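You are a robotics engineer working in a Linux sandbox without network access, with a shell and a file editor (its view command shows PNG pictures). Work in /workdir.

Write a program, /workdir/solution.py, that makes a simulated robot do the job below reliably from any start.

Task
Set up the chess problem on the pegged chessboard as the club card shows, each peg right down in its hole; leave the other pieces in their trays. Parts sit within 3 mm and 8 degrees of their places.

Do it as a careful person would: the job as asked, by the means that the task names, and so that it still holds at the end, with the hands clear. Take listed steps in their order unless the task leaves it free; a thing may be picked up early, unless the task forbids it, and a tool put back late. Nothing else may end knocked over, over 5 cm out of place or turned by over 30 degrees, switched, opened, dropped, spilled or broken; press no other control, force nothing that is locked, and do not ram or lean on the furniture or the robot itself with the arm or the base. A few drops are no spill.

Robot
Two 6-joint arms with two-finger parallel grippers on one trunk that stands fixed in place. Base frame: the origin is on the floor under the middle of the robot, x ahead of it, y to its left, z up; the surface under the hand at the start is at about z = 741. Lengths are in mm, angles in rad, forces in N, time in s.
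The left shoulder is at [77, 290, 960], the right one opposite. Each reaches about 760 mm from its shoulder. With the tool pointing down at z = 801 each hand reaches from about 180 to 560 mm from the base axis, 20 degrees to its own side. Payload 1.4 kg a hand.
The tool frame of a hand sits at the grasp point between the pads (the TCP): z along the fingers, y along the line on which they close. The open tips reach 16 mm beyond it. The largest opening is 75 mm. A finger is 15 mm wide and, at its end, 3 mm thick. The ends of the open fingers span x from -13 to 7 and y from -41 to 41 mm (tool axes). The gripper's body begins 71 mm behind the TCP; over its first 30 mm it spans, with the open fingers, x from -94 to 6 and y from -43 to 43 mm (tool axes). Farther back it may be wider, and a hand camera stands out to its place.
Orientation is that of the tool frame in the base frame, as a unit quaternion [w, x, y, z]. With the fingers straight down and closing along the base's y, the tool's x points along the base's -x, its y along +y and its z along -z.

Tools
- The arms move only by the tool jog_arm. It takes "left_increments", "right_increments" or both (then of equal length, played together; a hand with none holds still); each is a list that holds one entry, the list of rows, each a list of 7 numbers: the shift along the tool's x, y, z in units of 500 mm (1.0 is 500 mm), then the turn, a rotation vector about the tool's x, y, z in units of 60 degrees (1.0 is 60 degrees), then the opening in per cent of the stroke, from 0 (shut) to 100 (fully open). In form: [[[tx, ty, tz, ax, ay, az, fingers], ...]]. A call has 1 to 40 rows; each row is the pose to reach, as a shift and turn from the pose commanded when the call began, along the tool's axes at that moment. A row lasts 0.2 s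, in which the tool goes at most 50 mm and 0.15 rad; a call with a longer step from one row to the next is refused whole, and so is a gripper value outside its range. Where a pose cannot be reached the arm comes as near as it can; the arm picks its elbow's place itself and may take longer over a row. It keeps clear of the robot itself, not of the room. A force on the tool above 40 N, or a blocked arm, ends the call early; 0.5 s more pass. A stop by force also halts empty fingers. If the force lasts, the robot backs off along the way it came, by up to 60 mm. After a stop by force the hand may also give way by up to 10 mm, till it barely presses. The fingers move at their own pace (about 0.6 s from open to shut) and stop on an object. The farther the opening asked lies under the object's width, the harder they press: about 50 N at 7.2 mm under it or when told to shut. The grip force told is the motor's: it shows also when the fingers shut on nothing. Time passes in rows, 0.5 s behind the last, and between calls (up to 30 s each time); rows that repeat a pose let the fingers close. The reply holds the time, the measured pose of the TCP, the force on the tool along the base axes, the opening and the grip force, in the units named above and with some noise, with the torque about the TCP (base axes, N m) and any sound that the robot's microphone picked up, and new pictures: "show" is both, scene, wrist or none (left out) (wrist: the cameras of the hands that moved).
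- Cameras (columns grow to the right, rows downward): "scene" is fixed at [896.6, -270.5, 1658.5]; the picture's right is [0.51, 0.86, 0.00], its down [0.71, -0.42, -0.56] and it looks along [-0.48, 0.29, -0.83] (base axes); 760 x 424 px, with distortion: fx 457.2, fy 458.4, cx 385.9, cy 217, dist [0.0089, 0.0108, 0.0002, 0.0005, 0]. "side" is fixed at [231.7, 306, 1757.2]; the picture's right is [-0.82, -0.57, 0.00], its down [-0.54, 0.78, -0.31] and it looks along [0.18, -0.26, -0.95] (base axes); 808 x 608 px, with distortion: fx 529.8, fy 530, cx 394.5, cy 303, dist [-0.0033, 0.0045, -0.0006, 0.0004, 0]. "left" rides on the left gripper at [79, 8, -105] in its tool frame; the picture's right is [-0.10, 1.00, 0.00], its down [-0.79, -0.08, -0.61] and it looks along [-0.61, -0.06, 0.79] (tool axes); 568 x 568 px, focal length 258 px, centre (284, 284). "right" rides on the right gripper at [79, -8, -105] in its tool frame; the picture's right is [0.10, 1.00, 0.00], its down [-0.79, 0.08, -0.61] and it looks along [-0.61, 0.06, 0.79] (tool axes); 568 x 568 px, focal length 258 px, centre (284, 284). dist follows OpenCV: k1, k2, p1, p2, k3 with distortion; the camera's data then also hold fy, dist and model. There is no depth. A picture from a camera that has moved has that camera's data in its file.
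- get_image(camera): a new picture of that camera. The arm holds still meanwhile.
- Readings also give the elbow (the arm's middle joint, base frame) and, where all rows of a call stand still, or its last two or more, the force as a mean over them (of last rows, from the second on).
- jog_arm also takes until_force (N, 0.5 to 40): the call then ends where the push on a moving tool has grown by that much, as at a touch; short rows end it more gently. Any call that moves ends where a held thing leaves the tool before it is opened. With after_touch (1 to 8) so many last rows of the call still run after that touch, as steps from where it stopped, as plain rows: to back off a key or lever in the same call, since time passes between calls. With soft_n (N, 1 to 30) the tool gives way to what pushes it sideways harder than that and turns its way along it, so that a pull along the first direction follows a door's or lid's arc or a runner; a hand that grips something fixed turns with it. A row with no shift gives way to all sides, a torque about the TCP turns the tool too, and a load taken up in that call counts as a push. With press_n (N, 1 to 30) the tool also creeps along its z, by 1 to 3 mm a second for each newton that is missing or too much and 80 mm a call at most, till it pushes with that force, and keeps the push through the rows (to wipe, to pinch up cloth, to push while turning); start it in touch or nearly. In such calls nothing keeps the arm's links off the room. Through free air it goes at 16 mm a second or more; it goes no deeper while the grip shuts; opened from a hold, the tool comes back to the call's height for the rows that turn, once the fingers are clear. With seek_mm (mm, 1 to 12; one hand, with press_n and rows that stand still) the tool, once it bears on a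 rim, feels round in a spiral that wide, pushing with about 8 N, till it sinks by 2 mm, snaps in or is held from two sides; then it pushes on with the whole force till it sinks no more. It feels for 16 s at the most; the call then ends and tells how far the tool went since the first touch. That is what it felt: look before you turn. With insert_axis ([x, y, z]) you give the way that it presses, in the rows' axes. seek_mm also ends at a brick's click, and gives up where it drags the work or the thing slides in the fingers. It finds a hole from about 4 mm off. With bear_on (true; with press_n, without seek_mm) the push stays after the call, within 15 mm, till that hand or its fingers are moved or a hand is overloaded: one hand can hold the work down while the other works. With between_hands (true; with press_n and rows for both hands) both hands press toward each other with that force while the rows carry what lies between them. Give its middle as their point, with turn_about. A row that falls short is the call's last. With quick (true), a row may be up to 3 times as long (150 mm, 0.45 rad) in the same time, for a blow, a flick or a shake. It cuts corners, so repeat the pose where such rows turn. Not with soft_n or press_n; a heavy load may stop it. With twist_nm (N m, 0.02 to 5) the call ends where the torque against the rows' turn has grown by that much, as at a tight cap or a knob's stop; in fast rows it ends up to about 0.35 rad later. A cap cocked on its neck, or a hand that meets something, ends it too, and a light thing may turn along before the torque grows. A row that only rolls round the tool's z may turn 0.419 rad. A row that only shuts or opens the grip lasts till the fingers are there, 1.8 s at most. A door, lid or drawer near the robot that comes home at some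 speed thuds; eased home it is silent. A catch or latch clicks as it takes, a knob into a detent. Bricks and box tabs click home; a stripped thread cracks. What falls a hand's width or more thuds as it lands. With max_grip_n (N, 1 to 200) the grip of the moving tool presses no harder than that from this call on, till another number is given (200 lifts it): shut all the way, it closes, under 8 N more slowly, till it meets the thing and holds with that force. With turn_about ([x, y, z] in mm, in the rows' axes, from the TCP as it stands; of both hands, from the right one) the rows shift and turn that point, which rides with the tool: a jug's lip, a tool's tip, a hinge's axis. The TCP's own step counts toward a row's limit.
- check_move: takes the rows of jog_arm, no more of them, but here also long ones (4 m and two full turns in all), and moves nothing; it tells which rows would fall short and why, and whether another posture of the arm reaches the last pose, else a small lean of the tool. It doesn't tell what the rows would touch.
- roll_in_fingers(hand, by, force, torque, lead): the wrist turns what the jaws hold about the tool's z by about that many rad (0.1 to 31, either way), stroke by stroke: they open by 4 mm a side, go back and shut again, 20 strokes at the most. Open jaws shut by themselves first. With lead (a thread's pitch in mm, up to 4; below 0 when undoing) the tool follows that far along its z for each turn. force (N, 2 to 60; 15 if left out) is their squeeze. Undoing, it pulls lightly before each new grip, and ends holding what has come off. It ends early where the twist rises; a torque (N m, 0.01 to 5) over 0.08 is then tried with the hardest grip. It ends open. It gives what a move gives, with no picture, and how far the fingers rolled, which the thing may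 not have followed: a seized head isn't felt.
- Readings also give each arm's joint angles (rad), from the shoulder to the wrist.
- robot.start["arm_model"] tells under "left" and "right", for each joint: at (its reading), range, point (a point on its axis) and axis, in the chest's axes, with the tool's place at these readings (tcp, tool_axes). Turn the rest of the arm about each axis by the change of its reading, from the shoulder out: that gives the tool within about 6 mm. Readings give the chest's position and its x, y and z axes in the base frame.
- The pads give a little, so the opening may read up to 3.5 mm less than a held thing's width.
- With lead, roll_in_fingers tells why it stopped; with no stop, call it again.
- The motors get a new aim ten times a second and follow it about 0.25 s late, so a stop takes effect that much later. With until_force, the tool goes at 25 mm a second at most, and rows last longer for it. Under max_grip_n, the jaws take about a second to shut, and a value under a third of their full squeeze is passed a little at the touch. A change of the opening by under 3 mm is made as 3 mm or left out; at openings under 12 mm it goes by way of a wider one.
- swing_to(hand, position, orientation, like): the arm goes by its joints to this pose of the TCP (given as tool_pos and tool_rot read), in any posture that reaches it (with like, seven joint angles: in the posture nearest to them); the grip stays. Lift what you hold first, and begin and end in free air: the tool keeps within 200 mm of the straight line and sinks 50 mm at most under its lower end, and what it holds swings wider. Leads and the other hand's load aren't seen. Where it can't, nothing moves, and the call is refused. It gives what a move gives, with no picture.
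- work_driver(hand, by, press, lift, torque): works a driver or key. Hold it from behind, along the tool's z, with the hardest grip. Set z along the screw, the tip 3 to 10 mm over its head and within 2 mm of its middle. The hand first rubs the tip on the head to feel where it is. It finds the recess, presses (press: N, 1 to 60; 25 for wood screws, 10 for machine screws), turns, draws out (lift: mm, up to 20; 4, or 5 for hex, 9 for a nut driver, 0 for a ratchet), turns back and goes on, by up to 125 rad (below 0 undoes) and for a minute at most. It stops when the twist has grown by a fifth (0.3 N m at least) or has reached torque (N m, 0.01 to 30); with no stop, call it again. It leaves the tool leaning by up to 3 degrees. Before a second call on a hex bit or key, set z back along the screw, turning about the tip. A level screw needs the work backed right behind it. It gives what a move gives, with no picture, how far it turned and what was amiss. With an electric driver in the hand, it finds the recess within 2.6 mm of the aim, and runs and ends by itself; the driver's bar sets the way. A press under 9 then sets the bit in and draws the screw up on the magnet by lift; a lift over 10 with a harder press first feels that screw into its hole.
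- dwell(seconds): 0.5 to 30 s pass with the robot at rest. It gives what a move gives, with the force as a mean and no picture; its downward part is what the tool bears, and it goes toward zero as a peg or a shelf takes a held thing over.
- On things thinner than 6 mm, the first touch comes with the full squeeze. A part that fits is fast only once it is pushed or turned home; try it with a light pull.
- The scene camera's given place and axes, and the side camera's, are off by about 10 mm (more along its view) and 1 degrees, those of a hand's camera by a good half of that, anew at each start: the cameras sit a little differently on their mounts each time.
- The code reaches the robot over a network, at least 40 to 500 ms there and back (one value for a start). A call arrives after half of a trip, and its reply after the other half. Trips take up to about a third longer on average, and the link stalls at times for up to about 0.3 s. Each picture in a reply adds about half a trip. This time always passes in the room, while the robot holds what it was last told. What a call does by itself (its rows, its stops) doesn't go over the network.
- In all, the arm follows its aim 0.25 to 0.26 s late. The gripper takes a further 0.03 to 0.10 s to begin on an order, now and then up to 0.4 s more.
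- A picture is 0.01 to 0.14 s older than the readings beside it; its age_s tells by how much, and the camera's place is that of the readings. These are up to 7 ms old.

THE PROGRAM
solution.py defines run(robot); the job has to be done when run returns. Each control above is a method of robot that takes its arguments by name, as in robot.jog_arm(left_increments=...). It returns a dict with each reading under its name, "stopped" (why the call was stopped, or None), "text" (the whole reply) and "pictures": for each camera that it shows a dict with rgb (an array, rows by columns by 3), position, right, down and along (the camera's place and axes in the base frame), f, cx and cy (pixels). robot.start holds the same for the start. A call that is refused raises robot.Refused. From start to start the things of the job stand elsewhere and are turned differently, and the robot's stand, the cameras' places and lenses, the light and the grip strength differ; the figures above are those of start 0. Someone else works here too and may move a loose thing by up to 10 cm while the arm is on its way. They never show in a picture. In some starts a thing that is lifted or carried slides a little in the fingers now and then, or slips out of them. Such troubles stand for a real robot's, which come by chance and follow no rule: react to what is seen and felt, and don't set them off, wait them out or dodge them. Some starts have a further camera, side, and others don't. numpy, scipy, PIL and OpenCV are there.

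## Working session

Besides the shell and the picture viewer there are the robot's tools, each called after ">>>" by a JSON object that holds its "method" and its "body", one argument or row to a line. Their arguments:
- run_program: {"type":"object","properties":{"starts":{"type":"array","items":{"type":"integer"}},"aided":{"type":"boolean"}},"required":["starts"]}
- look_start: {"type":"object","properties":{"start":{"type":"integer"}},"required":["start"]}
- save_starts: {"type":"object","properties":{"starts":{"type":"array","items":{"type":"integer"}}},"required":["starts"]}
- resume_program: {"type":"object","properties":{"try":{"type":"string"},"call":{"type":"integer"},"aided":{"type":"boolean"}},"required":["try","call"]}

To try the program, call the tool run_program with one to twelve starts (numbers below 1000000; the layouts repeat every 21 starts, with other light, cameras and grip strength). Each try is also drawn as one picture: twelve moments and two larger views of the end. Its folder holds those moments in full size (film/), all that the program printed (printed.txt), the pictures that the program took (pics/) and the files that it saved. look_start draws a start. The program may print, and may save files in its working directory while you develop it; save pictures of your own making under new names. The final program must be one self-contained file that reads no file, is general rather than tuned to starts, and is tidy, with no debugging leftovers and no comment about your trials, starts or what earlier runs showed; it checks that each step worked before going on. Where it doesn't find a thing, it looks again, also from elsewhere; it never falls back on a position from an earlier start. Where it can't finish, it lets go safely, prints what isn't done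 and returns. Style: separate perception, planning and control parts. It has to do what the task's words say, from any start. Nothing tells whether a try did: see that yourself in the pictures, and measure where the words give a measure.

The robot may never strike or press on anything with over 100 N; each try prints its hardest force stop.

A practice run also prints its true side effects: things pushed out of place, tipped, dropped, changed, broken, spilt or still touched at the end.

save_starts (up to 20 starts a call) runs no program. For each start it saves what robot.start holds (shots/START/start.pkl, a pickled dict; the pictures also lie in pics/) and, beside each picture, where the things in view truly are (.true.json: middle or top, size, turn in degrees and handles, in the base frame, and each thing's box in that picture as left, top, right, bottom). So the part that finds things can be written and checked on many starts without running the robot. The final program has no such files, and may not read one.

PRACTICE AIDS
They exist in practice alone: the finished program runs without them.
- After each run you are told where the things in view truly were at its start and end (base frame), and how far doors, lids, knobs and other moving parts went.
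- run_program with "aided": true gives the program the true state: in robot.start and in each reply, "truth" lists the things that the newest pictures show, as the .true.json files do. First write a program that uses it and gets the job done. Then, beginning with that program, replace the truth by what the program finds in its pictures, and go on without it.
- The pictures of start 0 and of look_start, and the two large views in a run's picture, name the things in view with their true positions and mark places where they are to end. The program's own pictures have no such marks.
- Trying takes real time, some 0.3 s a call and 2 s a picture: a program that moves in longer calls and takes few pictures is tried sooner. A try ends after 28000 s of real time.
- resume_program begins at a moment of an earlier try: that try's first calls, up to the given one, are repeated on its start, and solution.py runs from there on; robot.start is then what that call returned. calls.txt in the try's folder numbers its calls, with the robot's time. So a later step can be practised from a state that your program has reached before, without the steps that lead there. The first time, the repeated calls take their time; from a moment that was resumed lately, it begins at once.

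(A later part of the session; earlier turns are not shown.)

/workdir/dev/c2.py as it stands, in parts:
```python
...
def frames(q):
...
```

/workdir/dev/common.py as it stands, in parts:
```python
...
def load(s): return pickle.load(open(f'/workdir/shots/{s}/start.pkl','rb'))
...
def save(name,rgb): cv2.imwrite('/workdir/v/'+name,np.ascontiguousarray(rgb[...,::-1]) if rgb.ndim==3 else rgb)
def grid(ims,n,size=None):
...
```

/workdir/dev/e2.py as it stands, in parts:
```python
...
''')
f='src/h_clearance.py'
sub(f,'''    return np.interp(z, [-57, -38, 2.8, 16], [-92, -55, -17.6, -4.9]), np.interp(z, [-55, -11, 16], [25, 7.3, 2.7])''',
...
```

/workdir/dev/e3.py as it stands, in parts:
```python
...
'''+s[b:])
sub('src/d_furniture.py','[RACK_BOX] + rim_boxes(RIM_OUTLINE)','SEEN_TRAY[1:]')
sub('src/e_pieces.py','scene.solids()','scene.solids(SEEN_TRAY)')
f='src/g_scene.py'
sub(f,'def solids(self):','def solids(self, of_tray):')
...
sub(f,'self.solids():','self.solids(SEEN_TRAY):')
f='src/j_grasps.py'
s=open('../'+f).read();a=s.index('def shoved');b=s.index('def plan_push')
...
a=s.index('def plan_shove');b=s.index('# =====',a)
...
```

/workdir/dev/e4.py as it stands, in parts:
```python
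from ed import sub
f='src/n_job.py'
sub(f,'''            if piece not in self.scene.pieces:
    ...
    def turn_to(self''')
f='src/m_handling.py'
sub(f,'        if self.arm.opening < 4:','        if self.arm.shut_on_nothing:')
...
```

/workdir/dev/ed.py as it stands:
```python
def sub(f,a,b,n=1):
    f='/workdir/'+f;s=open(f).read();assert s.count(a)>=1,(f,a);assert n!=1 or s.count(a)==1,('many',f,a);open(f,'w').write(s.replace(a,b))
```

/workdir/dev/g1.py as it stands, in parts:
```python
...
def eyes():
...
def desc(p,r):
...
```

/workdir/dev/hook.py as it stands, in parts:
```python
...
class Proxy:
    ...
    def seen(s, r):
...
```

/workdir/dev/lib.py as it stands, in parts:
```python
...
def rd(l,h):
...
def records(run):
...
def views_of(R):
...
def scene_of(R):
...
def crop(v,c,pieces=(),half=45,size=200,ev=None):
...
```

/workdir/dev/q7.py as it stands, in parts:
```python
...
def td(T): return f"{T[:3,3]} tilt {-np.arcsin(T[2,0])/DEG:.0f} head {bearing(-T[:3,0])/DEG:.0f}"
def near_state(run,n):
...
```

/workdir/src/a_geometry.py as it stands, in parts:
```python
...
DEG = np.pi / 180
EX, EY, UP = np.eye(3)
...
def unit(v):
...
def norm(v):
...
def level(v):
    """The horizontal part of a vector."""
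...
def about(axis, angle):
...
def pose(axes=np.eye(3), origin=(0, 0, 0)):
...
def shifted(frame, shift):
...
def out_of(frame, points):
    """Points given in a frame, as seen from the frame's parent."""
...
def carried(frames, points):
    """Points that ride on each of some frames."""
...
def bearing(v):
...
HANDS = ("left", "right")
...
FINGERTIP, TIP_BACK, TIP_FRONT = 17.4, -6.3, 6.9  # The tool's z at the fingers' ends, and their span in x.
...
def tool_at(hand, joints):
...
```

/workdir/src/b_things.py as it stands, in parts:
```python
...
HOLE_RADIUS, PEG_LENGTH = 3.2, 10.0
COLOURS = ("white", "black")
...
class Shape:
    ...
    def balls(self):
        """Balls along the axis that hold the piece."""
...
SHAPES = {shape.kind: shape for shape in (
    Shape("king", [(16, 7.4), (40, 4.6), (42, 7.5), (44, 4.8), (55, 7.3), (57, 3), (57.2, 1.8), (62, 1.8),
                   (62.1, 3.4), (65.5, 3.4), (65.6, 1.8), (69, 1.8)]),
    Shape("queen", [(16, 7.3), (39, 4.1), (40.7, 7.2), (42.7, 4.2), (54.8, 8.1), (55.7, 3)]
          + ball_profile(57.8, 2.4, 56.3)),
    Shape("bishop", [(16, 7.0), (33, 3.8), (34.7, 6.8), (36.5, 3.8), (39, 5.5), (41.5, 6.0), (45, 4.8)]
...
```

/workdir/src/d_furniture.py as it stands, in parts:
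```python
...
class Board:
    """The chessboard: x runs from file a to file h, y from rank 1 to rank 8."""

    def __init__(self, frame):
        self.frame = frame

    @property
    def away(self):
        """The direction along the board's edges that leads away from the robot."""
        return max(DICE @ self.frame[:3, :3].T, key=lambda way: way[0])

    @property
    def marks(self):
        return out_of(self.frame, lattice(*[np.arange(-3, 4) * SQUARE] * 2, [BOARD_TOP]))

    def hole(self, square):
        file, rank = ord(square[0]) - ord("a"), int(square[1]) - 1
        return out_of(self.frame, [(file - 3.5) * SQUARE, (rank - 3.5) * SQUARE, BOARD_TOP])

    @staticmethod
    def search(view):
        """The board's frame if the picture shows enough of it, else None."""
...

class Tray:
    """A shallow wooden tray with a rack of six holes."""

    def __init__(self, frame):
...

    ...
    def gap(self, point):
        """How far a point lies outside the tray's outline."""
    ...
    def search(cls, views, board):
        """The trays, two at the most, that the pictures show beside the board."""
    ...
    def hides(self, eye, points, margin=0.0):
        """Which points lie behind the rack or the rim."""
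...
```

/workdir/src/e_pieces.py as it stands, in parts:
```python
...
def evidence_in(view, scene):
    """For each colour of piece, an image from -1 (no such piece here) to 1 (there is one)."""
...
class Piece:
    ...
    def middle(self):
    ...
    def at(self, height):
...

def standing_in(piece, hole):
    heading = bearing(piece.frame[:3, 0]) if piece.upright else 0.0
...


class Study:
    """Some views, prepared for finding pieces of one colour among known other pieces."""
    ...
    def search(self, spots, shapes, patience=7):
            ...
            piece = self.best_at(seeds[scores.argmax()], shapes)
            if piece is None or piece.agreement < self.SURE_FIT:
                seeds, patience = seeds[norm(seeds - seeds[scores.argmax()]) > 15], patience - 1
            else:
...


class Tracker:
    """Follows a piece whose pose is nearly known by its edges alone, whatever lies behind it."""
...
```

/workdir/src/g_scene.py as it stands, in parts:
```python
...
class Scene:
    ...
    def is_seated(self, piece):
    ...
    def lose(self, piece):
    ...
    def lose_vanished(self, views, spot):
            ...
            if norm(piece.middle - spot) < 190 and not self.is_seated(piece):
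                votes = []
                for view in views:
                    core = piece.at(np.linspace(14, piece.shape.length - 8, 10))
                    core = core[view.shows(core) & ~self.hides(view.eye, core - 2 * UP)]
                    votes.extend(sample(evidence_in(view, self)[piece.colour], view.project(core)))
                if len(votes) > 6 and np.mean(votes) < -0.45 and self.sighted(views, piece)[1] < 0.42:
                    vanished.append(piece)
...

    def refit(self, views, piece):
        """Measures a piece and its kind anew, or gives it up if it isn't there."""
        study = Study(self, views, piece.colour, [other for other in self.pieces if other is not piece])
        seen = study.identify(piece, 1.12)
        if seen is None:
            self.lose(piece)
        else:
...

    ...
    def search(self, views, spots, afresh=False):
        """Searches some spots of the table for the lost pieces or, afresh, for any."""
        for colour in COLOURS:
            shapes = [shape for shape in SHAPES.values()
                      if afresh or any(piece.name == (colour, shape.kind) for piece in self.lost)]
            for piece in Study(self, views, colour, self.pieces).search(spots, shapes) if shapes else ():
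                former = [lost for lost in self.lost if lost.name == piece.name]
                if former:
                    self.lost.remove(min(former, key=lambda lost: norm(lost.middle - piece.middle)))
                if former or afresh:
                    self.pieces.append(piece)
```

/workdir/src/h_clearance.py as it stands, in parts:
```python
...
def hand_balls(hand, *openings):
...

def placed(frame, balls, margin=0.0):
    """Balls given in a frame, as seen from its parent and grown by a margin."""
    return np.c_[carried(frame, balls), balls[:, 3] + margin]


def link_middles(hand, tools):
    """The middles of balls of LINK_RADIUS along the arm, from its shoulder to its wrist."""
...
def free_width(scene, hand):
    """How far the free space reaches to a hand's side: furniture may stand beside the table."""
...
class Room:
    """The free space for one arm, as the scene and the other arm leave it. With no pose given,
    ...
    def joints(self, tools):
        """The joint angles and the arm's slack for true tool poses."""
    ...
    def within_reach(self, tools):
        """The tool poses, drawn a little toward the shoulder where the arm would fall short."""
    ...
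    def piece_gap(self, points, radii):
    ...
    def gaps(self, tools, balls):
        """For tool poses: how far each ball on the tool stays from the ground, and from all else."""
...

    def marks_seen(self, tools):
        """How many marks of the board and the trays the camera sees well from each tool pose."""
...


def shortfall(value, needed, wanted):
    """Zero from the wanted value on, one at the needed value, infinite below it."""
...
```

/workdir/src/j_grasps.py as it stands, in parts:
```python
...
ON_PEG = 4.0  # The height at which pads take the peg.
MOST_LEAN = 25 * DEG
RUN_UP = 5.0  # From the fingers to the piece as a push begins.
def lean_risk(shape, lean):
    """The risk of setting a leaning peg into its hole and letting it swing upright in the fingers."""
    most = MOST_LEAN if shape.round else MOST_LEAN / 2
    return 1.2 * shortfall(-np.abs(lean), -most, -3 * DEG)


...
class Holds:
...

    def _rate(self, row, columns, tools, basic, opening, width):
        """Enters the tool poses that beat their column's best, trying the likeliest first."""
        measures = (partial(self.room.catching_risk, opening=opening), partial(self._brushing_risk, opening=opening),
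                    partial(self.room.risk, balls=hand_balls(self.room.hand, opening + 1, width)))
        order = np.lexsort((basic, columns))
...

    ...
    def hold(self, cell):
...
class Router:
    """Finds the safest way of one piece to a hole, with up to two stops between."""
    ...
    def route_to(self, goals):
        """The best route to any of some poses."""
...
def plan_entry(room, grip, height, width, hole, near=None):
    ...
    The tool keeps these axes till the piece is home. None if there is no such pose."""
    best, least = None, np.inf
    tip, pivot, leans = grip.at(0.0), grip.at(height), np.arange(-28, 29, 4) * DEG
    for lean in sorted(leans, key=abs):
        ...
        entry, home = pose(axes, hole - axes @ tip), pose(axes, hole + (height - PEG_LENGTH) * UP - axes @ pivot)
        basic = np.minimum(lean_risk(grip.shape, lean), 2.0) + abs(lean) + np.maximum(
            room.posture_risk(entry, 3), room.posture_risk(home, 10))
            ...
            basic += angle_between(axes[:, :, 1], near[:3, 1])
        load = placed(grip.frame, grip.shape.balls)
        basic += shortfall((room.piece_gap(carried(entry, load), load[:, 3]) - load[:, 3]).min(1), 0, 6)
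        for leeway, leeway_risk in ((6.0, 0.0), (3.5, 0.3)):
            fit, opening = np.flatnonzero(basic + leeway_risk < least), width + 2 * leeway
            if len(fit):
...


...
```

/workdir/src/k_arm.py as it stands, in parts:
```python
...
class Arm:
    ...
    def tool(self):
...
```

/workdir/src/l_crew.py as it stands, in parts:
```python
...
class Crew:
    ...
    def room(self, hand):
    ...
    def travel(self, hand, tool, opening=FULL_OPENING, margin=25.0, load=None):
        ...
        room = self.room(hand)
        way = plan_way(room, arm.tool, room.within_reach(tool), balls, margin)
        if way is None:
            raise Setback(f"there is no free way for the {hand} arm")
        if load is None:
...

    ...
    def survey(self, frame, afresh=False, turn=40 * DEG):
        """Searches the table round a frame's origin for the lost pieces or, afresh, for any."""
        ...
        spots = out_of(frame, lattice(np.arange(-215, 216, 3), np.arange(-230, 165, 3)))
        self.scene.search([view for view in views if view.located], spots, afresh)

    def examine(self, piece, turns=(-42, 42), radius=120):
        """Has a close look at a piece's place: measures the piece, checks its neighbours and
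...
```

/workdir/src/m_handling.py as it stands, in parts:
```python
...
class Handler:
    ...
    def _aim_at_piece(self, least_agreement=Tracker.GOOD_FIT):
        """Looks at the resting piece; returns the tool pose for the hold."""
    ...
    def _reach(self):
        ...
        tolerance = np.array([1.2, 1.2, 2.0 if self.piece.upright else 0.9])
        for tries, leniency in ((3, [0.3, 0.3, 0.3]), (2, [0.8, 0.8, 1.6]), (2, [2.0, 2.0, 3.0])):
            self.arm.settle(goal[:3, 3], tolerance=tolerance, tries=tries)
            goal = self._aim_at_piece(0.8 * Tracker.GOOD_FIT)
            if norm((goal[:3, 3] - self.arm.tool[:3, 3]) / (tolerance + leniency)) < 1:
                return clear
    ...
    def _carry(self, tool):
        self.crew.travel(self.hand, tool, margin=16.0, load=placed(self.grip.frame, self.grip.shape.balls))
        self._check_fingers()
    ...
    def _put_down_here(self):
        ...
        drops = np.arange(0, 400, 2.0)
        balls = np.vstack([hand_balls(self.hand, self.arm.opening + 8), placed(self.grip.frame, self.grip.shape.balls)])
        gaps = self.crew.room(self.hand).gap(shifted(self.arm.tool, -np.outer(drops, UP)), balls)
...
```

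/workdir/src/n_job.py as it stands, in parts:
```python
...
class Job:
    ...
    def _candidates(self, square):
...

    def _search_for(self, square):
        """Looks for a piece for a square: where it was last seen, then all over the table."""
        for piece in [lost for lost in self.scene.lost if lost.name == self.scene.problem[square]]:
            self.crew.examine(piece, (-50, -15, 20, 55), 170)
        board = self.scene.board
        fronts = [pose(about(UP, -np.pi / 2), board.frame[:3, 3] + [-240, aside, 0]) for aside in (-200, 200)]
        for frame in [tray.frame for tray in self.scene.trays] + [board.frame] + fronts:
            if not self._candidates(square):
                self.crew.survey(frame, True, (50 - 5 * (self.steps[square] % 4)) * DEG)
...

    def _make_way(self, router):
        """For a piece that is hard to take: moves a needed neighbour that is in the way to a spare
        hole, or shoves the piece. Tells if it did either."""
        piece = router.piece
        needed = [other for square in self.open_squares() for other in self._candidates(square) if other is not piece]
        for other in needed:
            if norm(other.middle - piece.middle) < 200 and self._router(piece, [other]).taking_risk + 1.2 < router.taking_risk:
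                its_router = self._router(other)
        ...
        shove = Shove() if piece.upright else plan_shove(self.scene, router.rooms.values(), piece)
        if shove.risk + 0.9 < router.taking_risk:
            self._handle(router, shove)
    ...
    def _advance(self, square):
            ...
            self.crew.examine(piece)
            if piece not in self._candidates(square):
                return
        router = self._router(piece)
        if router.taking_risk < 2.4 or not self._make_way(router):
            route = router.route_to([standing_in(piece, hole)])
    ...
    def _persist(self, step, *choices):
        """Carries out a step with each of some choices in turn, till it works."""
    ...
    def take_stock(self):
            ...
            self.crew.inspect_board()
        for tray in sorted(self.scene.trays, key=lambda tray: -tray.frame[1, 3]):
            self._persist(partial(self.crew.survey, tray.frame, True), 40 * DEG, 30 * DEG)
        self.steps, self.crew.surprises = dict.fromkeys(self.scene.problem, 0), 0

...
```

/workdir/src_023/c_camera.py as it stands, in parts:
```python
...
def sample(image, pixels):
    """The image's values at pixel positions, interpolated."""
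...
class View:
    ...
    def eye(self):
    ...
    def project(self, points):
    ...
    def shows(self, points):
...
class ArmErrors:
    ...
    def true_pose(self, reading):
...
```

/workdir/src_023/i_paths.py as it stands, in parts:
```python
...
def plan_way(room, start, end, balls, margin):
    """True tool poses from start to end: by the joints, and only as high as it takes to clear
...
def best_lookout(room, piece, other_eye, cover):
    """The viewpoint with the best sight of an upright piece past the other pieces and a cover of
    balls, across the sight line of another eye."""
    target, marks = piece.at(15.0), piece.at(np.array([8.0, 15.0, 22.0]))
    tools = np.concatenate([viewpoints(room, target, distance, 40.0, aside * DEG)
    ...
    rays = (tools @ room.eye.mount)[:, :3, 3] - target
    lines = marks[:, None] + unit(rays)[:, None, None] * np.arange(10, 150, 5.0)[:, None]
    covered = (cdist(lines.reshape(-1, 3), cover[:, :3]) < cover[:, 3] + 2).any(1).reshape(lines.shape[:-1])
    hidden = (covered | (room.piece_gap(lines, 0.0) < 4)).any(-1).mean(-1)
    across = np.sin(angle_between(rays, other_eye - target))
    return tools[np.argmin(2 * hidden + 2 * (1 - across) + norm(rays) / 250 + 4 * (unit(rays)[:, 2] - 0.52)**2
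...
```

```bash
cd /workdir; cp -r src src_026; cd dev; python - <<'E'
from ed import sub
sub('src/d_furniture.py','''class Tray:
    """A shallow''','''def behind_balls(eyes, points, balls):
    """For each eye, which points lie behind any of some balls (x, y, z, radius)."""
    rays, offsets = eyes[..., None, :] - points, balls[:, :3] - points[:, None]
    along = np.clip(np.einsum("...pk,pbk->...pb", unit(rays), offsets), 0, norm(rays)[..., None])
    return (norm(offsets)**2 - along**2 < balls[:, 3]**2).any(-1)


class Tray:
    """A shallow''')
sub('src/h_clearance.py','''def placed(frame, balls, margin=0.0):
    """Balls given in a frame, as seen from its parent and grown by a margin."""
    return np.c_[carried(frame, balls), balls[:, 3] + margin]


''','')
sub('src/e_pieces.py','''def standing_in(piece, hole):''','''def balls_of(pieces):
    return np.vstack([np.zeros((0, 4))] + [placed(piece.frame, piece.shape.balls) for piece in pieces])


def standing_in(piece, hole):''')
sub('src/h_clearance.py','''    def marks_seen(self, tools):''','''    def hidden_share(self, tools, points):
        """The share of some points that the pieces hide from the camera at each tool pose."""
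        return behind_balls((tools @ self.eye.mount)[..., :3, 3], points, balls_of(self.pieces)).mean(-1)

    def marks_seen(self, tools):''')
sub('src/e_pieces.py','''    @property
    def upright(self):''','''    @property
    def core(self):
        """Points along the axis of the piece's body."""
        return self.at(np.linspace(PEG_LENGTH + 4, self.shape.length - 8, 10))

    @property
    def upright(self):''')
sub('src/g_scene.py','''                votes = []
                for view in views:
                    core = piece.at(np.linspace(14, piece.shape.length - 8, 10))
                    core = core[view.shows(core) & ~self.hides(view.eye, core - 2 * UP)]
                    votes.extend(sample(evidence_in(view, self)[piece.colour], view.project(core)))
''','''                core, others, votes = piece.core, balls_of(set(self.pieces) - {piece}), []
                for view in views:
                    in_sight = (view.shows(core) & (norm(core - view.eye) > 70) & ~self.hides(view.eye, core - 2 * UP)
                                & ~behind_balls(view.eye, core, others))
                    votes.extend(sample(evidence_in(view, self)[piece.colour], view.project(core[in_sight])))
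''')
sub('src/g_scene.py','''        """Measures a piece and its kind anew, or gives it up if it isn't there."""''','''        """Measures a piece anew, or gives it up if no piece of its kind is there."""''')
sub('src/g_scene.py','''        if seen is None:
            self.lose(piece)''','''        if seen is None or seen.name != piece.name:
            self.lose(piece)''')
sub('src/g_scene.py','''        """Searches some spots of the table for the lost pieces or, afresh, for any."""
        for colour in COLOURS:
            shapes = [shape for shape in SHAPES.values()
                      if afresh or any(piece.name == (colour, shape.kind) for piece in self.lost)]
            for piece in Study(self, views, colour, self.pieces).search(spots, shapes) if shapes else ():
                former = [lost for lost in self.lost if lost.name == piece.name]
                if former:
                    self.lost.remove(min(former, key=lambda lost: norm(lost.middle - piece.middle)))
                if former or afresh:
                    self.pieces.append(piece)
''','''        """Searches some spots of the table for the lost pieces, or what else is in their places;
        or, afresh, for any."""
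        places = [lost.middle for lost in self.lost]
        for colour in COLOURS:
            shapes = [shape for shape in SHAPES.values()
                      if afresh or any(piece.name == (colour, shape.kind) for piece in self.lost)]
            for piece in Study(self, views, colour, self.pieces).search(spots, shapes) if shapes else ():
                former = [lost for lost in self.lost if lost.name == piece.name]
                if former:
                    self.lost.remove(min(former, key=lambda lost: norm(lost.middle - piece.middle)))
                if former or afresh or any(norm(place - piece.middle) < 30 for place in places):
                    self.pieces.append(piece)
''')
sub('src/j_grasps.py','''    def _rate(self, row,''','''    def _blindness_risk(self, tools):
        return 1.5 * self.room.hidden_share(tools, self.piece.core[::3])**2

    def _rate(self, row,''')
sub('src/j_grasps.py','''                    partial(self.room.risk, balls=hand_balls(self.room.hand, opening + 1, width)))''','''                    self._blindness_risk, partial(self.room.risk, balls=hand_balls(self.room.hand, opening + 1, width)))''')
sub('src/j_grasps.py','''        load = placed(grip.frame, grip.shape.balls)
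        basic += shortfall((room.piece_gap(carried(entry, load), load[:, 3]) - load[:, 3]).min(1), 0, 6)
''','''        basic += shortfall((room.piece_gap(carried(entry, load), load[:, 3]) - load[:, 3]).min(1), 0, 6)
        basic += 3 * room.hidden_share(entry, hole + np.outer([2, 10, 18, 26], UP))**2
''')
sub('src/j_grasps.py','''    best, least = None, np.inf
    tip, pivot''','''    best, least, load = None, np.inf, balls_of([grip])
    tip, pivot''')
sub('src/i_paths.py','''    """The viewpoint with the best sight of an upright piece past the other pieces and a cover of
    balls, across the sight line of another eye."""
    target, marks = piece.at(15.0), piece.at(np.array([8.0, 15.0, 22.0]))''','''    """The viewpoint with the best sight of an upright piece: past the other pieces and a cover of
    balls, with no piece of its colour behind it, and across the sight line of another eye."""
    target, marks = piece.at(15.0), piece.at([8.0, 15.0, 22.0, 29.0])''')
sub('src/i_paths.py','''    lines = marks[:, None] + unit(rays)[:, None, None] * np.arange(10, 150, 5.0)[:, None]
    covered = (cdist(lines.reshape(-1, 3), cover[:, :3]) < cover[:, 3] + 2).any(1).reshape(lines.shape[:-1])
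    hidden = (covered | (room.piece_gap(lines, 0.0) < 4)).any(-1).mean(-1)
''','''    alike = [other for other in room.pieces if other.colour == piece.colour]
    hidden = np.maximum(behind_balls(target + rays, marks, np.vstack([cover, balls_of(room.pieces)]) + [0, 0, 0, 2]),
                        0.5 * behind_balls(target - rays, marks, balls_of(alike) + [0, 0, 0, 5])).mean(-1)
''')
sub('src/m_handling.py','load=placed(self.grip.frame, self.grip.shape.balls))','load=balls_of([self.grip]))')
sub('src/m_handling.py','self.arm.opening + 8), placed(self.grip.frame, self.grip.shape.balls)])','self.arm.opening + 8), balls_of([self.grip])])')
sub('src/m_handling.py','''        for tries, leniency in''','''        blind = Room(self.scene, self.arm.eye, ignore=[self.piece]).hidden_share(goal, self.piece.core) > 0.6
        for tries, leniency in''')
sub('src/m_handling.py','''            goal = self._aim_at_piece(0.8 * Tracker.GOOD_FIT)
''','''            if not blind:
                goal = self._aim_at_piece(0.8 * Tracker.GOOD_FIT)
''')
E
cat ../src/a_geometry.py
```

```text
"""Sets up the chess problem of the club card on the pegged chessboard."""

import itertools
from dataclasses import dataclass, field, replace
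from functools import cached_property, partial

import cv2
import numpy as np
from scipy import ndimage
from scipy.linalg import cho_factor, cho_solve
from scipy.spatial import ConvexHull
from scipy.spatial.distance import cdist
from scipy.spatial.transform import Rotation

# ======================================================================================
# Geometry. Poses are 4 x 4 matrices in the base frame; lengths in mm, angles in rad.
# ======================================================================================

DEG = np.pi / 180
EX, EY, UP = np.eye(3)
DICE = np.vstack([np.eye(3), -np.eye(3)])


def unit(v):
    v = np.asarray(v, float)
    return v / np.maximum(np.linalg.norm(v, axis=-1, keepdims=True), 1e-9)


def norm(v):
    return np.sqrt(np.einsum("...i,...i", v, v))


def level(v):
    """The horizontal part of a vector."""
    return np.asarray(v, float) * [1, 1, 0]


def angle_between(a, b):
    return np.arccos(np.clip(np.sum(unit(a) * unit(b), axis=-1), -1, 1))


def rotation(vector):
    """The rotation matrices of rotation vectors."""
    vector = np.array(vector, float)
    if vector.ndim == 1:
        return cv2.Rodrigues(vector)[0]
    return Rotation.from_rotvec(vector.reshape(-1, 3)).as_matrix().reshape(vector.shape + (3,))


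def about(axis, angle):
    return rotation(np.asarray(angle, float)[..., None] * axis)


def turn_of(matrix):
    """The rotation vector of a rotation matrix or pose."""
    return Rotation.from_matrix(np.array(matrix[..., :3, :3])).as_rotvec()


def aligning(a, b):
    """The least rotation that turns the direction a into the direction b."""
    return rotation(unit(np.cross(a, b)) * angle_between(a, b))


def pose(axes=np.eye(3), origin=(0, 0, 0)):
    axes, origin = np.asarray(axes), np.asarray(origin)
    result = np.zeros(np.broadcast_shapes(axes.shape[:-2], origin.shape[:-1]) + (4, 4))
    result[..., :3, :3], result[..., :3, 3], result[..., 3, 3] = axes, origin, 1
    return result


def inverse(frame):
    axes = np.swapaxes(frame[..., :3, :3], -1, -2)
    return pose(axes, -(axes @ frame[..., :3, 3:])[..., 0])


def shifted(frame, shift):
    return pose(frame[..., :3, :3], frame[..., :3, 3] + shift)


def out_of(frame, points):
    """Points given in a frame, as seen from the frame's parent."""
    return np.asarray(points, float) @ frame[:3, :3].T + frame[:3, 3]


def into(frame, points):
    """Points given in a frame's parent, as seen from the frame."""
    return (np.asarray(points, float) - frame[:3, 3]) @ frame[:3, :3]


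def carried(frames, points):
    """Points that ride on each of some frames."""
    return points[:, :3] @ np.swapaxes(frames[..., :3, :3], -1, -2) + frames[..., None, :3, 3]


def twisted(frame, twist):
    """A frame shifted by twist[:3] and turned about its own origin by twist[3:]."""
    return pose(rotation(twist[..., 3:]) @ frame[..., :3, :3], frame[..., :3, 3] + twist[..., :3])


def twist_between(a, b):
    return np.r_[b[:3, 3] - a[:3, 3], turn_of(b[:3, :3] @ a[:3, :3].T)]


def bearing(v):
    return np.arctan2(v[..., 1], v[..., 0])


def lattice(xs, ys, zs=(0.0,)):
    """All points with the given coordinates, as a list."""
    return np.stack(np.meshgrid(xs, ys, zs, indexing="ij"), -1).reshape(-1, 3).astype(float)


BALL_CORNERS = unit(lattice(*[[-1, 0, 1]] * 3))

# ======================================================================================
# The robot's build. The right arm is the mirror image of the left one.
# ======================================================================================

HANDS = ("left", "right")
OTHER = {"left": "right", "right": "left"}
SIDE = {"left": 1.0, "right": -1.0}
JOINT_RANGE = np.array([[-2.583, 3.019], [-1.536, 2.059], [0.035, 2.65],  # Folded more, the arm meets itself.
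                        [-1.536, 1.536], [0.035, 3.107], [-2.059, 2.059]])
JOINT_OFFSETS = np.array([[60, 300, 960], [20, 0, 0], [0, 0, 264],
                          [-60, 0, 245], [0, 0, 74], [0, 0, 0]], float)
JOINT_AXES = np.array([-UP, EY, EY, EY, -EX, EY])
WRIST_TO_TCP = np.array([44.0, 0.0, 166.3])
TOOL_AXES_AT_ZERO = np.array([EX, UP, -EY]).T
UPPER_ARM, FOREARM, WRIST_LINK = norm(JOINT_OFFSETS[2:5])
STRAIGHT_ELBOW = np.arctan2(60, 245)
FULL_OPENING = 75.0
FINGERTIP, TIP_BACK, TIP_FRONT = 17.4, -6.3, 6.9  # The tool's z at the fingers' ends, and their span in x.
TRUNK_EDGE = np.array([160.0, 890.0])  # x and z of the upper front edge of the bar that carries the arms.


def mirrored(hand, frame):
    flip = np.diag([1, SIDE[hand], 1, 1])
    return flip @ frame @ flip


def shoulder(hand):
    return JOINT_OFFSETS[0] * [1, SIDE[hand], 1]


def arm_chain(hand, joints):
    """For joint angles: the joints' places, their axes and the tool's pose."""
    axes, place, places, directions = np.eye(3), np.zeros(joints.shape[:-1] + (3,)), [], []
    for k in range(6):
        place = place + axes @ JOINT_OFFSETS[k]
        axes = axes @ about(JOINT_AXES[k], joints[..., k])
        places.append(place)
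        directions.append(axes @ JOINT_AXES[k])
    axes = axes @ TOOL_AXES_AT_ZERO
    flip = np.array([1, SIDE[hand], 1])
    return (np.stack(places, -2) * flip, np.stack(directions, -2) * flip * SIDE[hand],
            mirrored(hand, pose(axes, place + axes @ WRIST_TO_TCP)))


def tool_at(hand, joints):
    return arm_chain(hand, joints)[2]


def joints_for(hand, tool):
    """The joint angles for tool poses, and the arm's slack there: about how many mm the
    tool stays inside the limits of joints and reach (negative if it is beyond them)."""
    tool = mirrored(hand, tool)
    wrist = tool[..., :3, 3] - tool[..., :3, :3] @ WRIST_TO_TCP - JOINT_OFFSETS[0]
    swing = -bearing(wrist)
    axes = about(UP, swing) @ tool[..., :3, :3] @ TOOL_AXES_AT_ZERO.T
    pitch = np.arctan2(-axes[..., 0, 1], -axes[..., 2, 1]) % (2 * np.pi)
    bend = np.arccos(np.clip(axes[..., 1, 1], -1, 1))
    roll = np.arctan2(-axes[..., 1, 0], axes[..., 1, 2])
    out = norm(wrist[..., :2]) - JOINT_OFFSETS[1, 0] - WRIST_LINK * np.sin(pitch)
    rise = wrist[..., 2] - WRIST_LINK * np.cos(pitch)
    span = np.hypot(out, rise)
    fold = np.arccos(np.clip((span**2 - UPPER_ARM**2 - FOREARM**2) / (2 * UPPER_ARM * FOREARM), -1, 1))
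    lift = np.arctan2(out, rise) - np.arctan2(FOREARM * np.sin(fold), UPPER_ARM + FOREARM * np.cos(fold))
    elbow = fold + STRAIGHT_ELBOW
    joints = np.stack([swing, lift, elbow, pitch - lift - elbow, bend, roll], -1)
    room = np.minimum(joints - JOINT_RANGE[:, 0], JOINT_RANGE[:, 1] - joints).min(-1)
    return joints, np.minimum(200 * room, UPPER_ARM + FOREARM - span)


def unstretched(hand, tools):
    """Tool poses, drawn toward the shoulder where the elbow would come straight and could lock."""
    inward = unit(level(shoulder(hand) - tools[:, :3, 3]))
    for _ in range(40):
        stretched = joints_for(hand, tools)[0][:, 2] < STRAIGHT_ELBOW + 0.15
        if not stretched.any():
            break
        tools = shifted(tools, stretched[:, None] * inward)
    return tools


def facing(heading, tilt=0.0):
    """Tool axes with the camera looking toward a heading and the fingers pointing down, then
    tilted so that they point ahead, which lowers the camera."""
    return about(UP, heading) @ np.diag([-1.0, 1.0, -1.0]) @ about(EY, -np.asarray(tilt))
```

```bash
cd /workdir/dev; export OMP_NUM_THREADS=1 OPENBLAS_NUM_THREADS=1; python - <<'E'
from ed import sub
sub('src/a_geometry.py','''def twisted(frame, twist):''','''def placed(frame, balls, margin=0.0):
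    """Balls (x, y, z, radius) given in a frame, as seen from its parent and grown by a margin."""
    return np.c_[carried(frame, balls), balls[:, 3] + margin]


def twisted(frame, twist):''')
sub('src/a_geometry.py','dataclass, field, replace','dataclass, replace')
sub('src/d_furniture.py','any of some balls (x, y, z, radius).','any of some balls.')
sub('src/g_scene.py','''        or, afresh, for any."""
        places = [lost.middle for lost in self.lost]
        for colour in COLOURS:
''','''        or, afresh, for all loose pieces."""
        places = [lost.middle for lost in self.lost]
        for colour in COLOURS:
            known = [piece for piece in self.pieces if not afresh or piece.colour != colour or self.is_seated(piece)]
''')
sub('src/g_scene.py','Study(self, views, colour, self.pieces).search','Study(self, views, colour, known).search')
sub('src/g_scene.py','''                    self.pieces.append(piece)
''','''                    self.pieces = [other for other in self.pieces if piece.gap(other.core).min() > 0] + [piece]
''')
sub('src/e_pieces.py','''            if piece is None or piece.agreement < self.SURE_FIT:
''','''            if piece is None or piece.agreement < self.SURE_FIT or norm(level(spots - piece.middle)).min() > 10:
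''')
sub('src/n_job.py','''        for piece in [lost for lost in self.scene.lost if lost.name == self.scene.problem[square]]:
            self.crew.examine(piece, (-50, -15, 20, 55), 170)
        board = self.scene.board
        fronts = [pose(about(UP, -np.pi / 2), board.frame[:3, 3] + [-240, aside, 0]) for aside in (-200, 200)]
        for frame in [tray.frame for tray in self.scene.trays] + [board.frame] + fronts:
''','''        frames = self._areas()
        for piece in [lost for lost in self.scene.lost if lost.name == self.scene.problem[square]]:
            self.crew.examine(piece, (-50, -15, 20, 55), 170)
            frames.sort(key=lambda frame: norm(frame[:3, 3] - piece.middle))
        for frame in frames:
''')
sub('src/n_job.py','''    def _search_for(self, square):''','''    def _areas(self):
        """The frames of the table's parts: the trays from the left, then the table's front and the board."""
        board = self.scene.board.frame
        fronts = [pose(about(UP, -np.pi / 2), board[:3, 3] + [-240, aside, 0]) for aside in (-200, 200)]
        return sorted((tray.frame for tray in self.scene.trays), key=lambda frame: -frame[1, 3]) + fronts + [board]

    def _search_for(self, square):''')
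sub('src/n_job.py','''        for tray in sorted(self.scene.trays, key=lambda tray: -tray.frame[1, 3]):
            self._persist(partial(self.crew.survey, tray.frame, True), 40 * DEG, 30 * DEG)
''','''        for frame in self._areas()[:4 if self.steps else 2]:
            self._persist(partial(self.crew.survey, frame, True), 40 * DEG, 30 * DEG)
''')
sub('src/n_job.py','''            if piece not in self._candidates(square):
                return
''','''            piece = next((seen for seen in self._candidates(square) if norm(seen.middle - piece.middle) < 25), None)
            if piece is None:
                return
''')
E
grep -n "survey(" ../src/*.py
cat > q42.py <<'E'
from q7 import *
for arg in sys.argv[1:]:
    run,n,sq=arg.split(':');c,st=near_state(run,n);S=c.scene;p=[p for p in S.pieces if p.name==S.problem[sq] and not S.is_seated(p)][0]
    t=time.time();r=Router(S,[a.eye for a in c.arms.values()],p);print(arg,p,p.middle.round(),f'head {bearing(p.axis)/DEG:.0f} taking {r.taking_risk:.1f}',end=' ')
    ro=r.route_to([standing_in(p,S.board.hole(sq))]);print(f'route {ro.risk:.1f}',desc(p,ro) if ro.hold else '',f'{time.time()-t:.0f}s')
E
python q42.py 026_start13:{293,321,348,377,405,433,463}:h6 026_start26:440:h6
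```

```text
../src/l_crew.py:124:    def survey(self, frame, afresh=False, turn=40 * DEG):
../src/n_job.py:48:                self.crew.survey(frame, True, (50 - 5 * (self.steps[square] % 4)) * DEG)
026_start13:293:h6 white knight [544. 143. 754.] head -160 taking 3.6 route 8.0 l40k-83s24.4T 20s
026_start13:321:h6 white knight [545. 151. 753.] head -168 taking inf route inf  2s
026_start13:348:h6 white knight [531. 142. 753.] head -156 taking 4.1 route 8.3 l17s4.0T 20s
026_start13:377:h6 white knight [527. 152. 753.] head -169 taking inf route inf  2s
026_start13:405:h6 white knight [513. 143. 753.] head -155 taking 4.7 route 9.7 l20k-30o4s25T 21s
026_start13:433:h6 white knight [508. 151. 753.] head -169 taking 4.1 route 8.5 l20k-83s24.4T 20s
026_start13:463:h6 white knight [500. 144. 754.] head -164 taking 2.1 route 6.5 l28k-83s24.4T 20s
026_start26:440:h6 white knight [671. 514. 759.] head 151 taking 6.0 route 10.2 l43k30o4s25H 11s
```

```bash
cd /workdir/dev; export OMP_NUM_THREADS=1 OPENBLAS_NUM_THREADS=1; python - <<'E'
from ed import sub
sub('src/l_crew.py','''    def survey(self, frame, afresh=False, turn=40 * DEG):
        """Searches the table round a frame's origin for the lost pieces or, afresh, for any."""''','''    def survey(self, frame, turn):
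        """Finds the pieces round a frame's origin, looking from directions turned aside both ways."""''')
sub('src/l_crew.py','if view.located], spots, afresh)','if view.located], spots, afresh=True)')
sub('src/n_job.py','self.crew.survey(frame, True, (50','self.crew.survey(frame, (50')
sub('src/n_job.py','self.crew.survey, frame, True)','self.crew.survey, frame)')
sub('src/n_job.py','''    def _make_way(self, router):
        """For a piece that is hard to take: moves a needed neighbour that is in the way to a spare
        hole, or shoves the piece. Tells if it did either."""''','''    def _make_way(self, router, least_gain):
        """For a piece that is hard to take: moves a needed neighbour that is in the way to a spare
        hole, or shoves the piece, if that lowers the risk by enough. Tells if it did either."""''')
sub('src/n_job.py','.taking_risk + 1.2 < router.taking_risk:','.taking_risk + 0.3 < wanted:')
sub('src/n_job.py','shove.risk + 0.9 < router.taking_risk:','shove.risk < wanted:')
sub('src/n_job.py','''        piece = router.piece
        needed''','''        piece, wanted = router.piece, router.taking_risk - least_gain
        needed''')
sub('src/n_job.py','not self._make_way(router):','not self._make_way(router, 0.8 + 0.2 * self.steps[square]):')
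E
cat > q43.py <<'E'
import re,glob,sys,collections
rows=[]
for f in sorted(glob.glob('/workdir/runs/02[0-9]*/notes.txt')):
    seq=[];kind=None;n=0
    for l in open(f):
        m=re.search(r'PLAN H (\w+) (\w+)',l)
        if m:kind=m[2];n=0
        if ' over ' in l:seq=[]
        m=re.search(r'held.*tilt (\d+) tip \[(.*?)\] \| truth d\[(.*?)\] tilt (\d+)',l)
        if m:seq.append((int(m[1]),[float(x) for x in m[2].split()],[float(x) for x in m[3].split()],int(m[4])))
        if 'stand up' in l:seq.append(None)
        if 'ENTER FAILED' in l or ' seated ' in l:
            pre=[];stood=None in seq
            for s in seq:
                if s is None or s[1][2]<-1.5:break
                pre.append(s)
            if 'FAILED' in l and not stood and len(pre)>1:pre=pre[:-1]
            if pre:rows.append((f.split('/')[-2],l.split()[0],kind,n,pre[-1][0],pre[-1][3],'FAILED' in l,stood,pre[-1][1],pre[-1][2]))
            n+=1;seq=[]
for lo,hi in((0,4),(4,8),(8,12),(12,16),(16,20),(20,24),(24,28),(28,90)):
    r=[x for x in rows if lo<=x[5]<hi];print(lo,hi,len(r),sum(x[6] for x in r))
for x in rows:
    if x[6] and x[3]==0:print(x)
E
python q43.py
```

```text
0 4 135 15
4 8 83 3
8 12 33 3
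12 16 15 5
16 20 5 0
20 24 5 2
24 28 6 4
28 90 7 6
('021_start11', '[334]', 'pawn', 0, 4, 5, True, False, [0.5, 0.2, 1.5], [0.6, -0.7, 0.1])
('021_start11', '[430]', 'knight', 0, 10, 6, True, False, [-0.7, 0.3, 1.5], [0.3, -1.3, 0.6])
('021_start11', '[636]', 'king', 0, 1, 0, True, False, [-0.0, 0.4, 2.5], [-0.4, -0.2, -0.0])
('021_start2', '[360]', 'pawn', 0, 14, 13, True, True, [-0.5, 0.2, 3.1], [0.5, -0.5, 0.2])
('021_start2', '[951]', 'pawn', 0, 3, 3, True, False, [0.1, 0.3, 2.9], [3.0, 0.4, 1.5])
('021_start5', '[496]', 'pawn', 0, 0, 2, True, True, [0.4, -0.1, 1.6], [0.0, 1.3, -0.8])
('023_start14', '[478]', 'pawn', 0, 2, 3, True, False, [-0.8, 0.4, 1.7], [0.2, -0.2, -0.7])
('023_start16', '[906]', 'pawn', 0, 2, 3, True, False, [0.4, 1.3, 4.3], [0.2, -0.7, -0.1])
('023_start5', '[309]', 'pawn', 0, 3, 1, True, False, [-1.1, -0.1, 1.9], [0.4, 0.9, -0.4])
('023_start6', '[227]', 'rook', 0, 24, 24, True, False, [1.5, 1.3, 5.5], [-0.9, -0.6, -0.5])
('025_start39', '[97]', 'rook', 0, 2, 1, True, False, [0.1, -0.8, 3.1], [0.0, 0.7, -0.0])
('026_start16', '[566]', 'pawn', 0, 5, 20, True, False, [-0.4, 0.7, 1.8], [4.4, 1.2, -0.6])
('026_start16', '[675]', 'pawn', 0, 22, 21, True, False, [0.5, 0.1, 2.3], [0.3, 0.4, -0.5])
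('026_start16', '[887]', 'queen', 0, 24, 24, True, False, [-0.5, 0.3, 2.9], [-1.0, 0.1, -0.6])
('026_start21', '[555]', 'pawn', 0, 1, 4, True, False, [0.3, -0.3, 3.6], [1.4, -1.5, -0.8])
('026_start40', '[588]', 'pawn', 0, 15, 8, True, False, [0.5, -0.5, 2.4], [-0.2, -0.1, -0.6])
```

```bash
cd /workdir/dev; export OMP_NUM_THREADS=1 OPENBLAS_NUM_THREADS=1; python - <<'E'
from ed import sub
sub('src/j_grasps.py','MOST_LEAN = 25 * DEG','MOST_LEAN = 22 * DEG')
sub('src/j_grasps.py','MOST_LEAN / 2\n    return 1.2 *','0.6 * MOST_LEAN\n    return 1.8 *')
sub('src/j_grasps.py','np.arange(-28, 29, 4) * DEG','np.arange(-24, 25, 4) * DEG')
sub('src/j_grasps.py','lean_risk(grip.shape, lean), 2.0)','lean_risk(grip.shape, lean), 2.5)')
E
cat > q44.py <<'E'
from q7 import *
run,n,sq='026_start16',1024,'g1'
c,st=near_state(run,n);S=c.scene;p=[p for p in S.pieces if p.name==S.problem[sq] and not S.is_seated(p)][0]
R=records(run);rep=[r for r in R if r['kind']=='call' and r['call']<=1033 and r['name']=='jog_arm'][-1]['reply']
for h in HANDS:c.arms[h].reading=rd(rep,h)
r=Router(S,[a.eye for a in c.arms.values()],p);ro=r.route_to([standing_in(p,S.board.hole(sq))]);print(desc(p,ro),ro.risk)
goal=p.frame@ro.hold.tool;h=ro.hold.hand;arm=c.arms[h]
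up = unit(UP - goal[:3, 1] * goal[2, 1]);top = out_of(p.frame, p.shape.corners)[:, 2].max();clear = up * (top + 11 - out_of(goal, FINGERTIP * UP)[2])
end=shifted(goal,clear+30*up);room=c.room(h);balls=hand_balls(h,75,ro.hold.opening);start=arm.tool;margin=20
print(td(start),td(end),plan_way(room,start,end,balls,20) is None)
first, last = (room.joints(tool)[0] for tool in (start, end));print(first,last)
count = 2 + int(max(norm(end[:3, 3] - start[:3, 3]) / 12, np.abs(last - first).max() / 0.05))
way = room.eye.errors.true_pose(tool_at(room.hand, np.linspace(first, last, count)))
for lift in(0,30,60,120,200):print(lift,room.gap(shifted(way,lift*UP),balls).round())
print(room.joints(way)[1].round())
g,rest=room.gaps(way[-1:],balls);k=rest[0].argmin();print(balls[k],carried(way[-1],balls)[k],rest[0,k],free_width(S,h))
E
python q44.py
```

```text
l-17k-15H 2.8325852044864304
[404.86 447.96 866.02] tilt 9 head 71 [419.71 495.83 822.44] tilt -17 head 83 True
[-0.41  0.44  1.73  0.85  1.74  0.81] [-0.63  0.94  1.16  1.25  1.43  0.77]
0 [107. 104. 101.  80.  77.  73.  69.  66.  29.  26.  24.  24.  18.]
30 [116. 109. 102.  95.  88.  82.  75.  68.  62.  52.  40.  29.  18.]
60 [116. 109. 102.  95.  88.  82.  75.  68.  62.  52.  40.  29.  18.]
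120 [116. 109. 102.  95.  88.  82.  75.  68.  62.  52.  40.  29.  18.]
200 [116. 109. 102.  95.  88.  82.  75.  68.  62.  56.  50.  42.  32.]
[136. 128. 120. 112. 105.  97.  90.  84.  77.  71.  65.  59.  53.]
[-6.3 37.5 17.4  0. ] [382.48 501.93 804.41] 17.786072735158086 656.6299176089265
```

```bash
cd /workdir/dev; export OMP_NUM_THREADS=1 OPENBLAS_NUM_THREADS=1; python - <<'E'
from ed import sub
sub('src/l_crew.py','''        way = plan_way(room, arm.tool, room.within_reach(tool), balls, margin)
        if way is None:
            raise''','''        for share in (1.0, 0.55):
            way = plan_way(room, arm.tool, room.within_reach(tool), balls, share * margin)
            if way is not None:
                break
        else:
            raise''')
E
cat > q45.py <<'E'
import re,glob,sys,numpy as np
n=0;bad=[]
for f in sorted(glob.glob('/workdir/runs/02[3-9]*/notes.txt')):
    over=False
    for l in open(f):
        m=re.search(r'PLAN H (\w+) (\w+)',l)
        if m:kind=m[1][0]+m[2];over=False
        if ' over ' in l:over=True
        m=re.search(r'held (\S+).*tilt (\d+) tip \[(.*?)\] \| truth d\[(.*?)\] tilt (\d+)',l)
        if m and over:
            n+=1;d=np.array(m[4].split(),float)
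            if abs(int(m[2])-int(m[5]))>6 or np.linalg.norm(d[:2])>2.6:print(f.split('/')[-2],l.split()[0],kind,m[1],m[2],m[5],d,'z',m[3].split()[-1])
print(n)
E
python q45.py
```

```text
023_start13 [251] bpawn 0.62/0.75 2 4 [ 3.1  0.9 -0.9] z -10.6
023_start14 [478] wpawn 0.54/0.56/0.52/0.58/0.46/0.48 19 0 [ 3.9 -6.1 -1.2] z -9.7
023_start14 [482] wpawn 0.48/0.58/0.60/0.52/0.57/0.45 11 1 [-0.8  0.4  0.9] z 0.5
023_start16 [906] wpawn 0.59/0.63/0.54/0.64/0.48/0.56 17 3 [-0.7  0.3  2.8] z -3.
023_start16 [910] wpawn 0.58/0.65 21 3 [-0.7 -0.1 -1.3] z -1.6
023_start16 [913] wpawn 0.68/0.67 1 17 [ 0.2 -1.6 -1. ] z 33.3
023_start16 [917] wpawn 0.57/0.65 10 22 [-0.2 -1.5  0.8] z 15.4
023_start16 [925] wpawn 0.65/0.65 13 25 [-0.4 -1.1  0.5] z 0.4
023_start5 [309] wpawn 0.52/0.53/0.58/0.51/0.57/0.50 16 1 [1.8 0.3 3.8] z -4.1
023_start5 [335] wpawn 0.57/0.56/0.62/0.52/0.58/0.49 14 1 [ 0.3 -0.2  3.6] z -3.4
023_start5 [369] wpawn 0.51/0.58/0.57/0.52/0.53/0.52 12 1 [ 3.6  6.8 -0.3] z -6.5
023_start5 [389] wpawn 0.56/0.59/0.51/0.54/0.55/0.54 2 8 [-2.9 -5.9 -5.9] z -9.6
023_start5 [398] wpawn 0.58/0.65 6 7 [-5.  -8.1 -9. ] z -10.6
023_start5 [402] wpawn 0.47/0.66 16 6 [-2.2 -2.7 -7.4] z 5.7
023_start5 [431] wpawn 0.59/0.65 11 4 [ 1.4  2.7 -0.6] z -6.9
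025_start13 [268] bpawn 0.72/0.72 1 3 [ 3.8  0.5 -1.6] z -1.2
025_start13 [272] bpawn 0.76/0.75 0 3 [ 3.5  0.4 -1.3] z 2.1
026_start13 [263] bpawn 0.52/0.71 1 2 [ 5.  -0.3 -2.2] z 3.2
026_start13 [271] bpawn 0.64/0.64 2 3 [ 4.7 -0.1 -1.4] z 6.
026_start13 [281] bpawn 0.64/0.68 0 3 [ 5.8  0.7 -2.8] z 1.5
026_start16 [556] bpawn 0.67/0.69 5 20 [ 4.4  1.1 -0.6] z 1.8
026_start16 [559] bpawn 0.67/0.68 5 20 [ 4.4  1.2 -0.6] z 1.8
026_start16 [573] bpawn 0.74/0.75 22 25 [ 2.2  1.5 -0.3] z 37.5
026_start16 [781] wknight 0.62/0.63/0.63/0.55/0.47/0.55 2 2 [-0.4  2.8 -0.6] z -6.
026_start26 [778] wknight 0.70/0.71 8 21 [-0.8  3.7 -3.3] z 2.6
026_start26 [783] wknight 0.76/0.75 8 21 [-1.1  3.7 -3.8] z -6.9
026_start26 [793] wknight 0.64/0.67 6 15 [ 1.1 -2.  -4.5] z -6.8
026_start31 [499] wqueen 0.64/0.66 7 0 [ 3.4 -1.5 -2. ] z -11.9
026_start38 [571] wpawn 0.63/0.67 11 0 [ 1.9 -1.5  0.4] z -8.9
026_start40 [306] bpawn 0.61/0.61/0.55/0.64/0.42/0.54 1 12 [ 1.4 -1.7 -1.3] z 2.
026_start40 [428] wknight 0.67/0.70 15 7 [-0.5 -0.8  0.1] z 8.6
026_start40 [581] wpawn 0.65/0.66 15 8 [-0.2 -0.1 -0.6] z 2.4
889
```

```bash
cd /workdir/dev; export OMP_NUM_THREADS=1 OPENBLAS_NUM_THREADS=1; cat > fm.py <<'E'
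"fm.py run:call ... : lookout crops (raw, with mask and fit)"
from lib import *
a=[];b=[];o=[]
for arg in sys.argv[1:]:
    run,n=arg.split(':');R=records(run);V={v.n:v for v in views_of([r for r in R if r['kind']=='view' and abs(r['n']-int(n))<3])};S=scene_of(R)
    r=max((r for r in R if r['kind']=='fit' and r['call']==int(n)),key=lambda r:r['agree']);p=Piece(r['piece'][0],SHAPES[r['piece'][1]],r['piece'][2])
    S.pieces=[Piece(x,SHAPES[k],f) for x,k,f in r['others']];vs=[V[k] for k in r['views']];T=Tracker(S,vs,p);v=vs[-1]
    o.append(crop(vs[0],p.middle,[p],half=36,size=210))
    a.append(crop(v,p.middle,half=36,size=210));v.rgb=(v.rgb*(1-.4*(T.free[v]==0)[...,None]*np.array([1,1,0]))).astype('u1');b.append(crop(v,p.middle,[p],half=36,size=210))
    print(arg,'dist',norm(v.eye-p.middle).round(),'dir in tool',unit(v.eye-p.middle)@vs[0].tool[:3,:3],v.located,vs[0].located)
save('fit.png',grid(o+a+b,len(a)))
E
python fm.py 026_start13:263 026_start13:281 025_start13:272 026_start26:778 026_start31:499 026_start40:306 026_start16:556
```

```text
026_start13:263 dist 340.0 dir in tool [ 0.12  0.91 -0.39] True True
026_start13:281 dist 343.0 dir in tool [ 0.15  0.9  -0.41] True True
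025_start13:272 dist 341.0 dir in tool [ 0.51  0.59 -0.63] True True
026_start26:778 dist 274.0 dir in tool [ 0.98 -0.07  0.18] True True
026_start31:499 dist 338.0 dir in tool [-0.36 -0.86 -0.36] True True
026_start40:306 dist 343.0 dir in tool [-0.06 -0.94 -0.33] True True
026_start16:556 dist 336.0 dir in tool [-0.29  0.87 -0.41] True True
```

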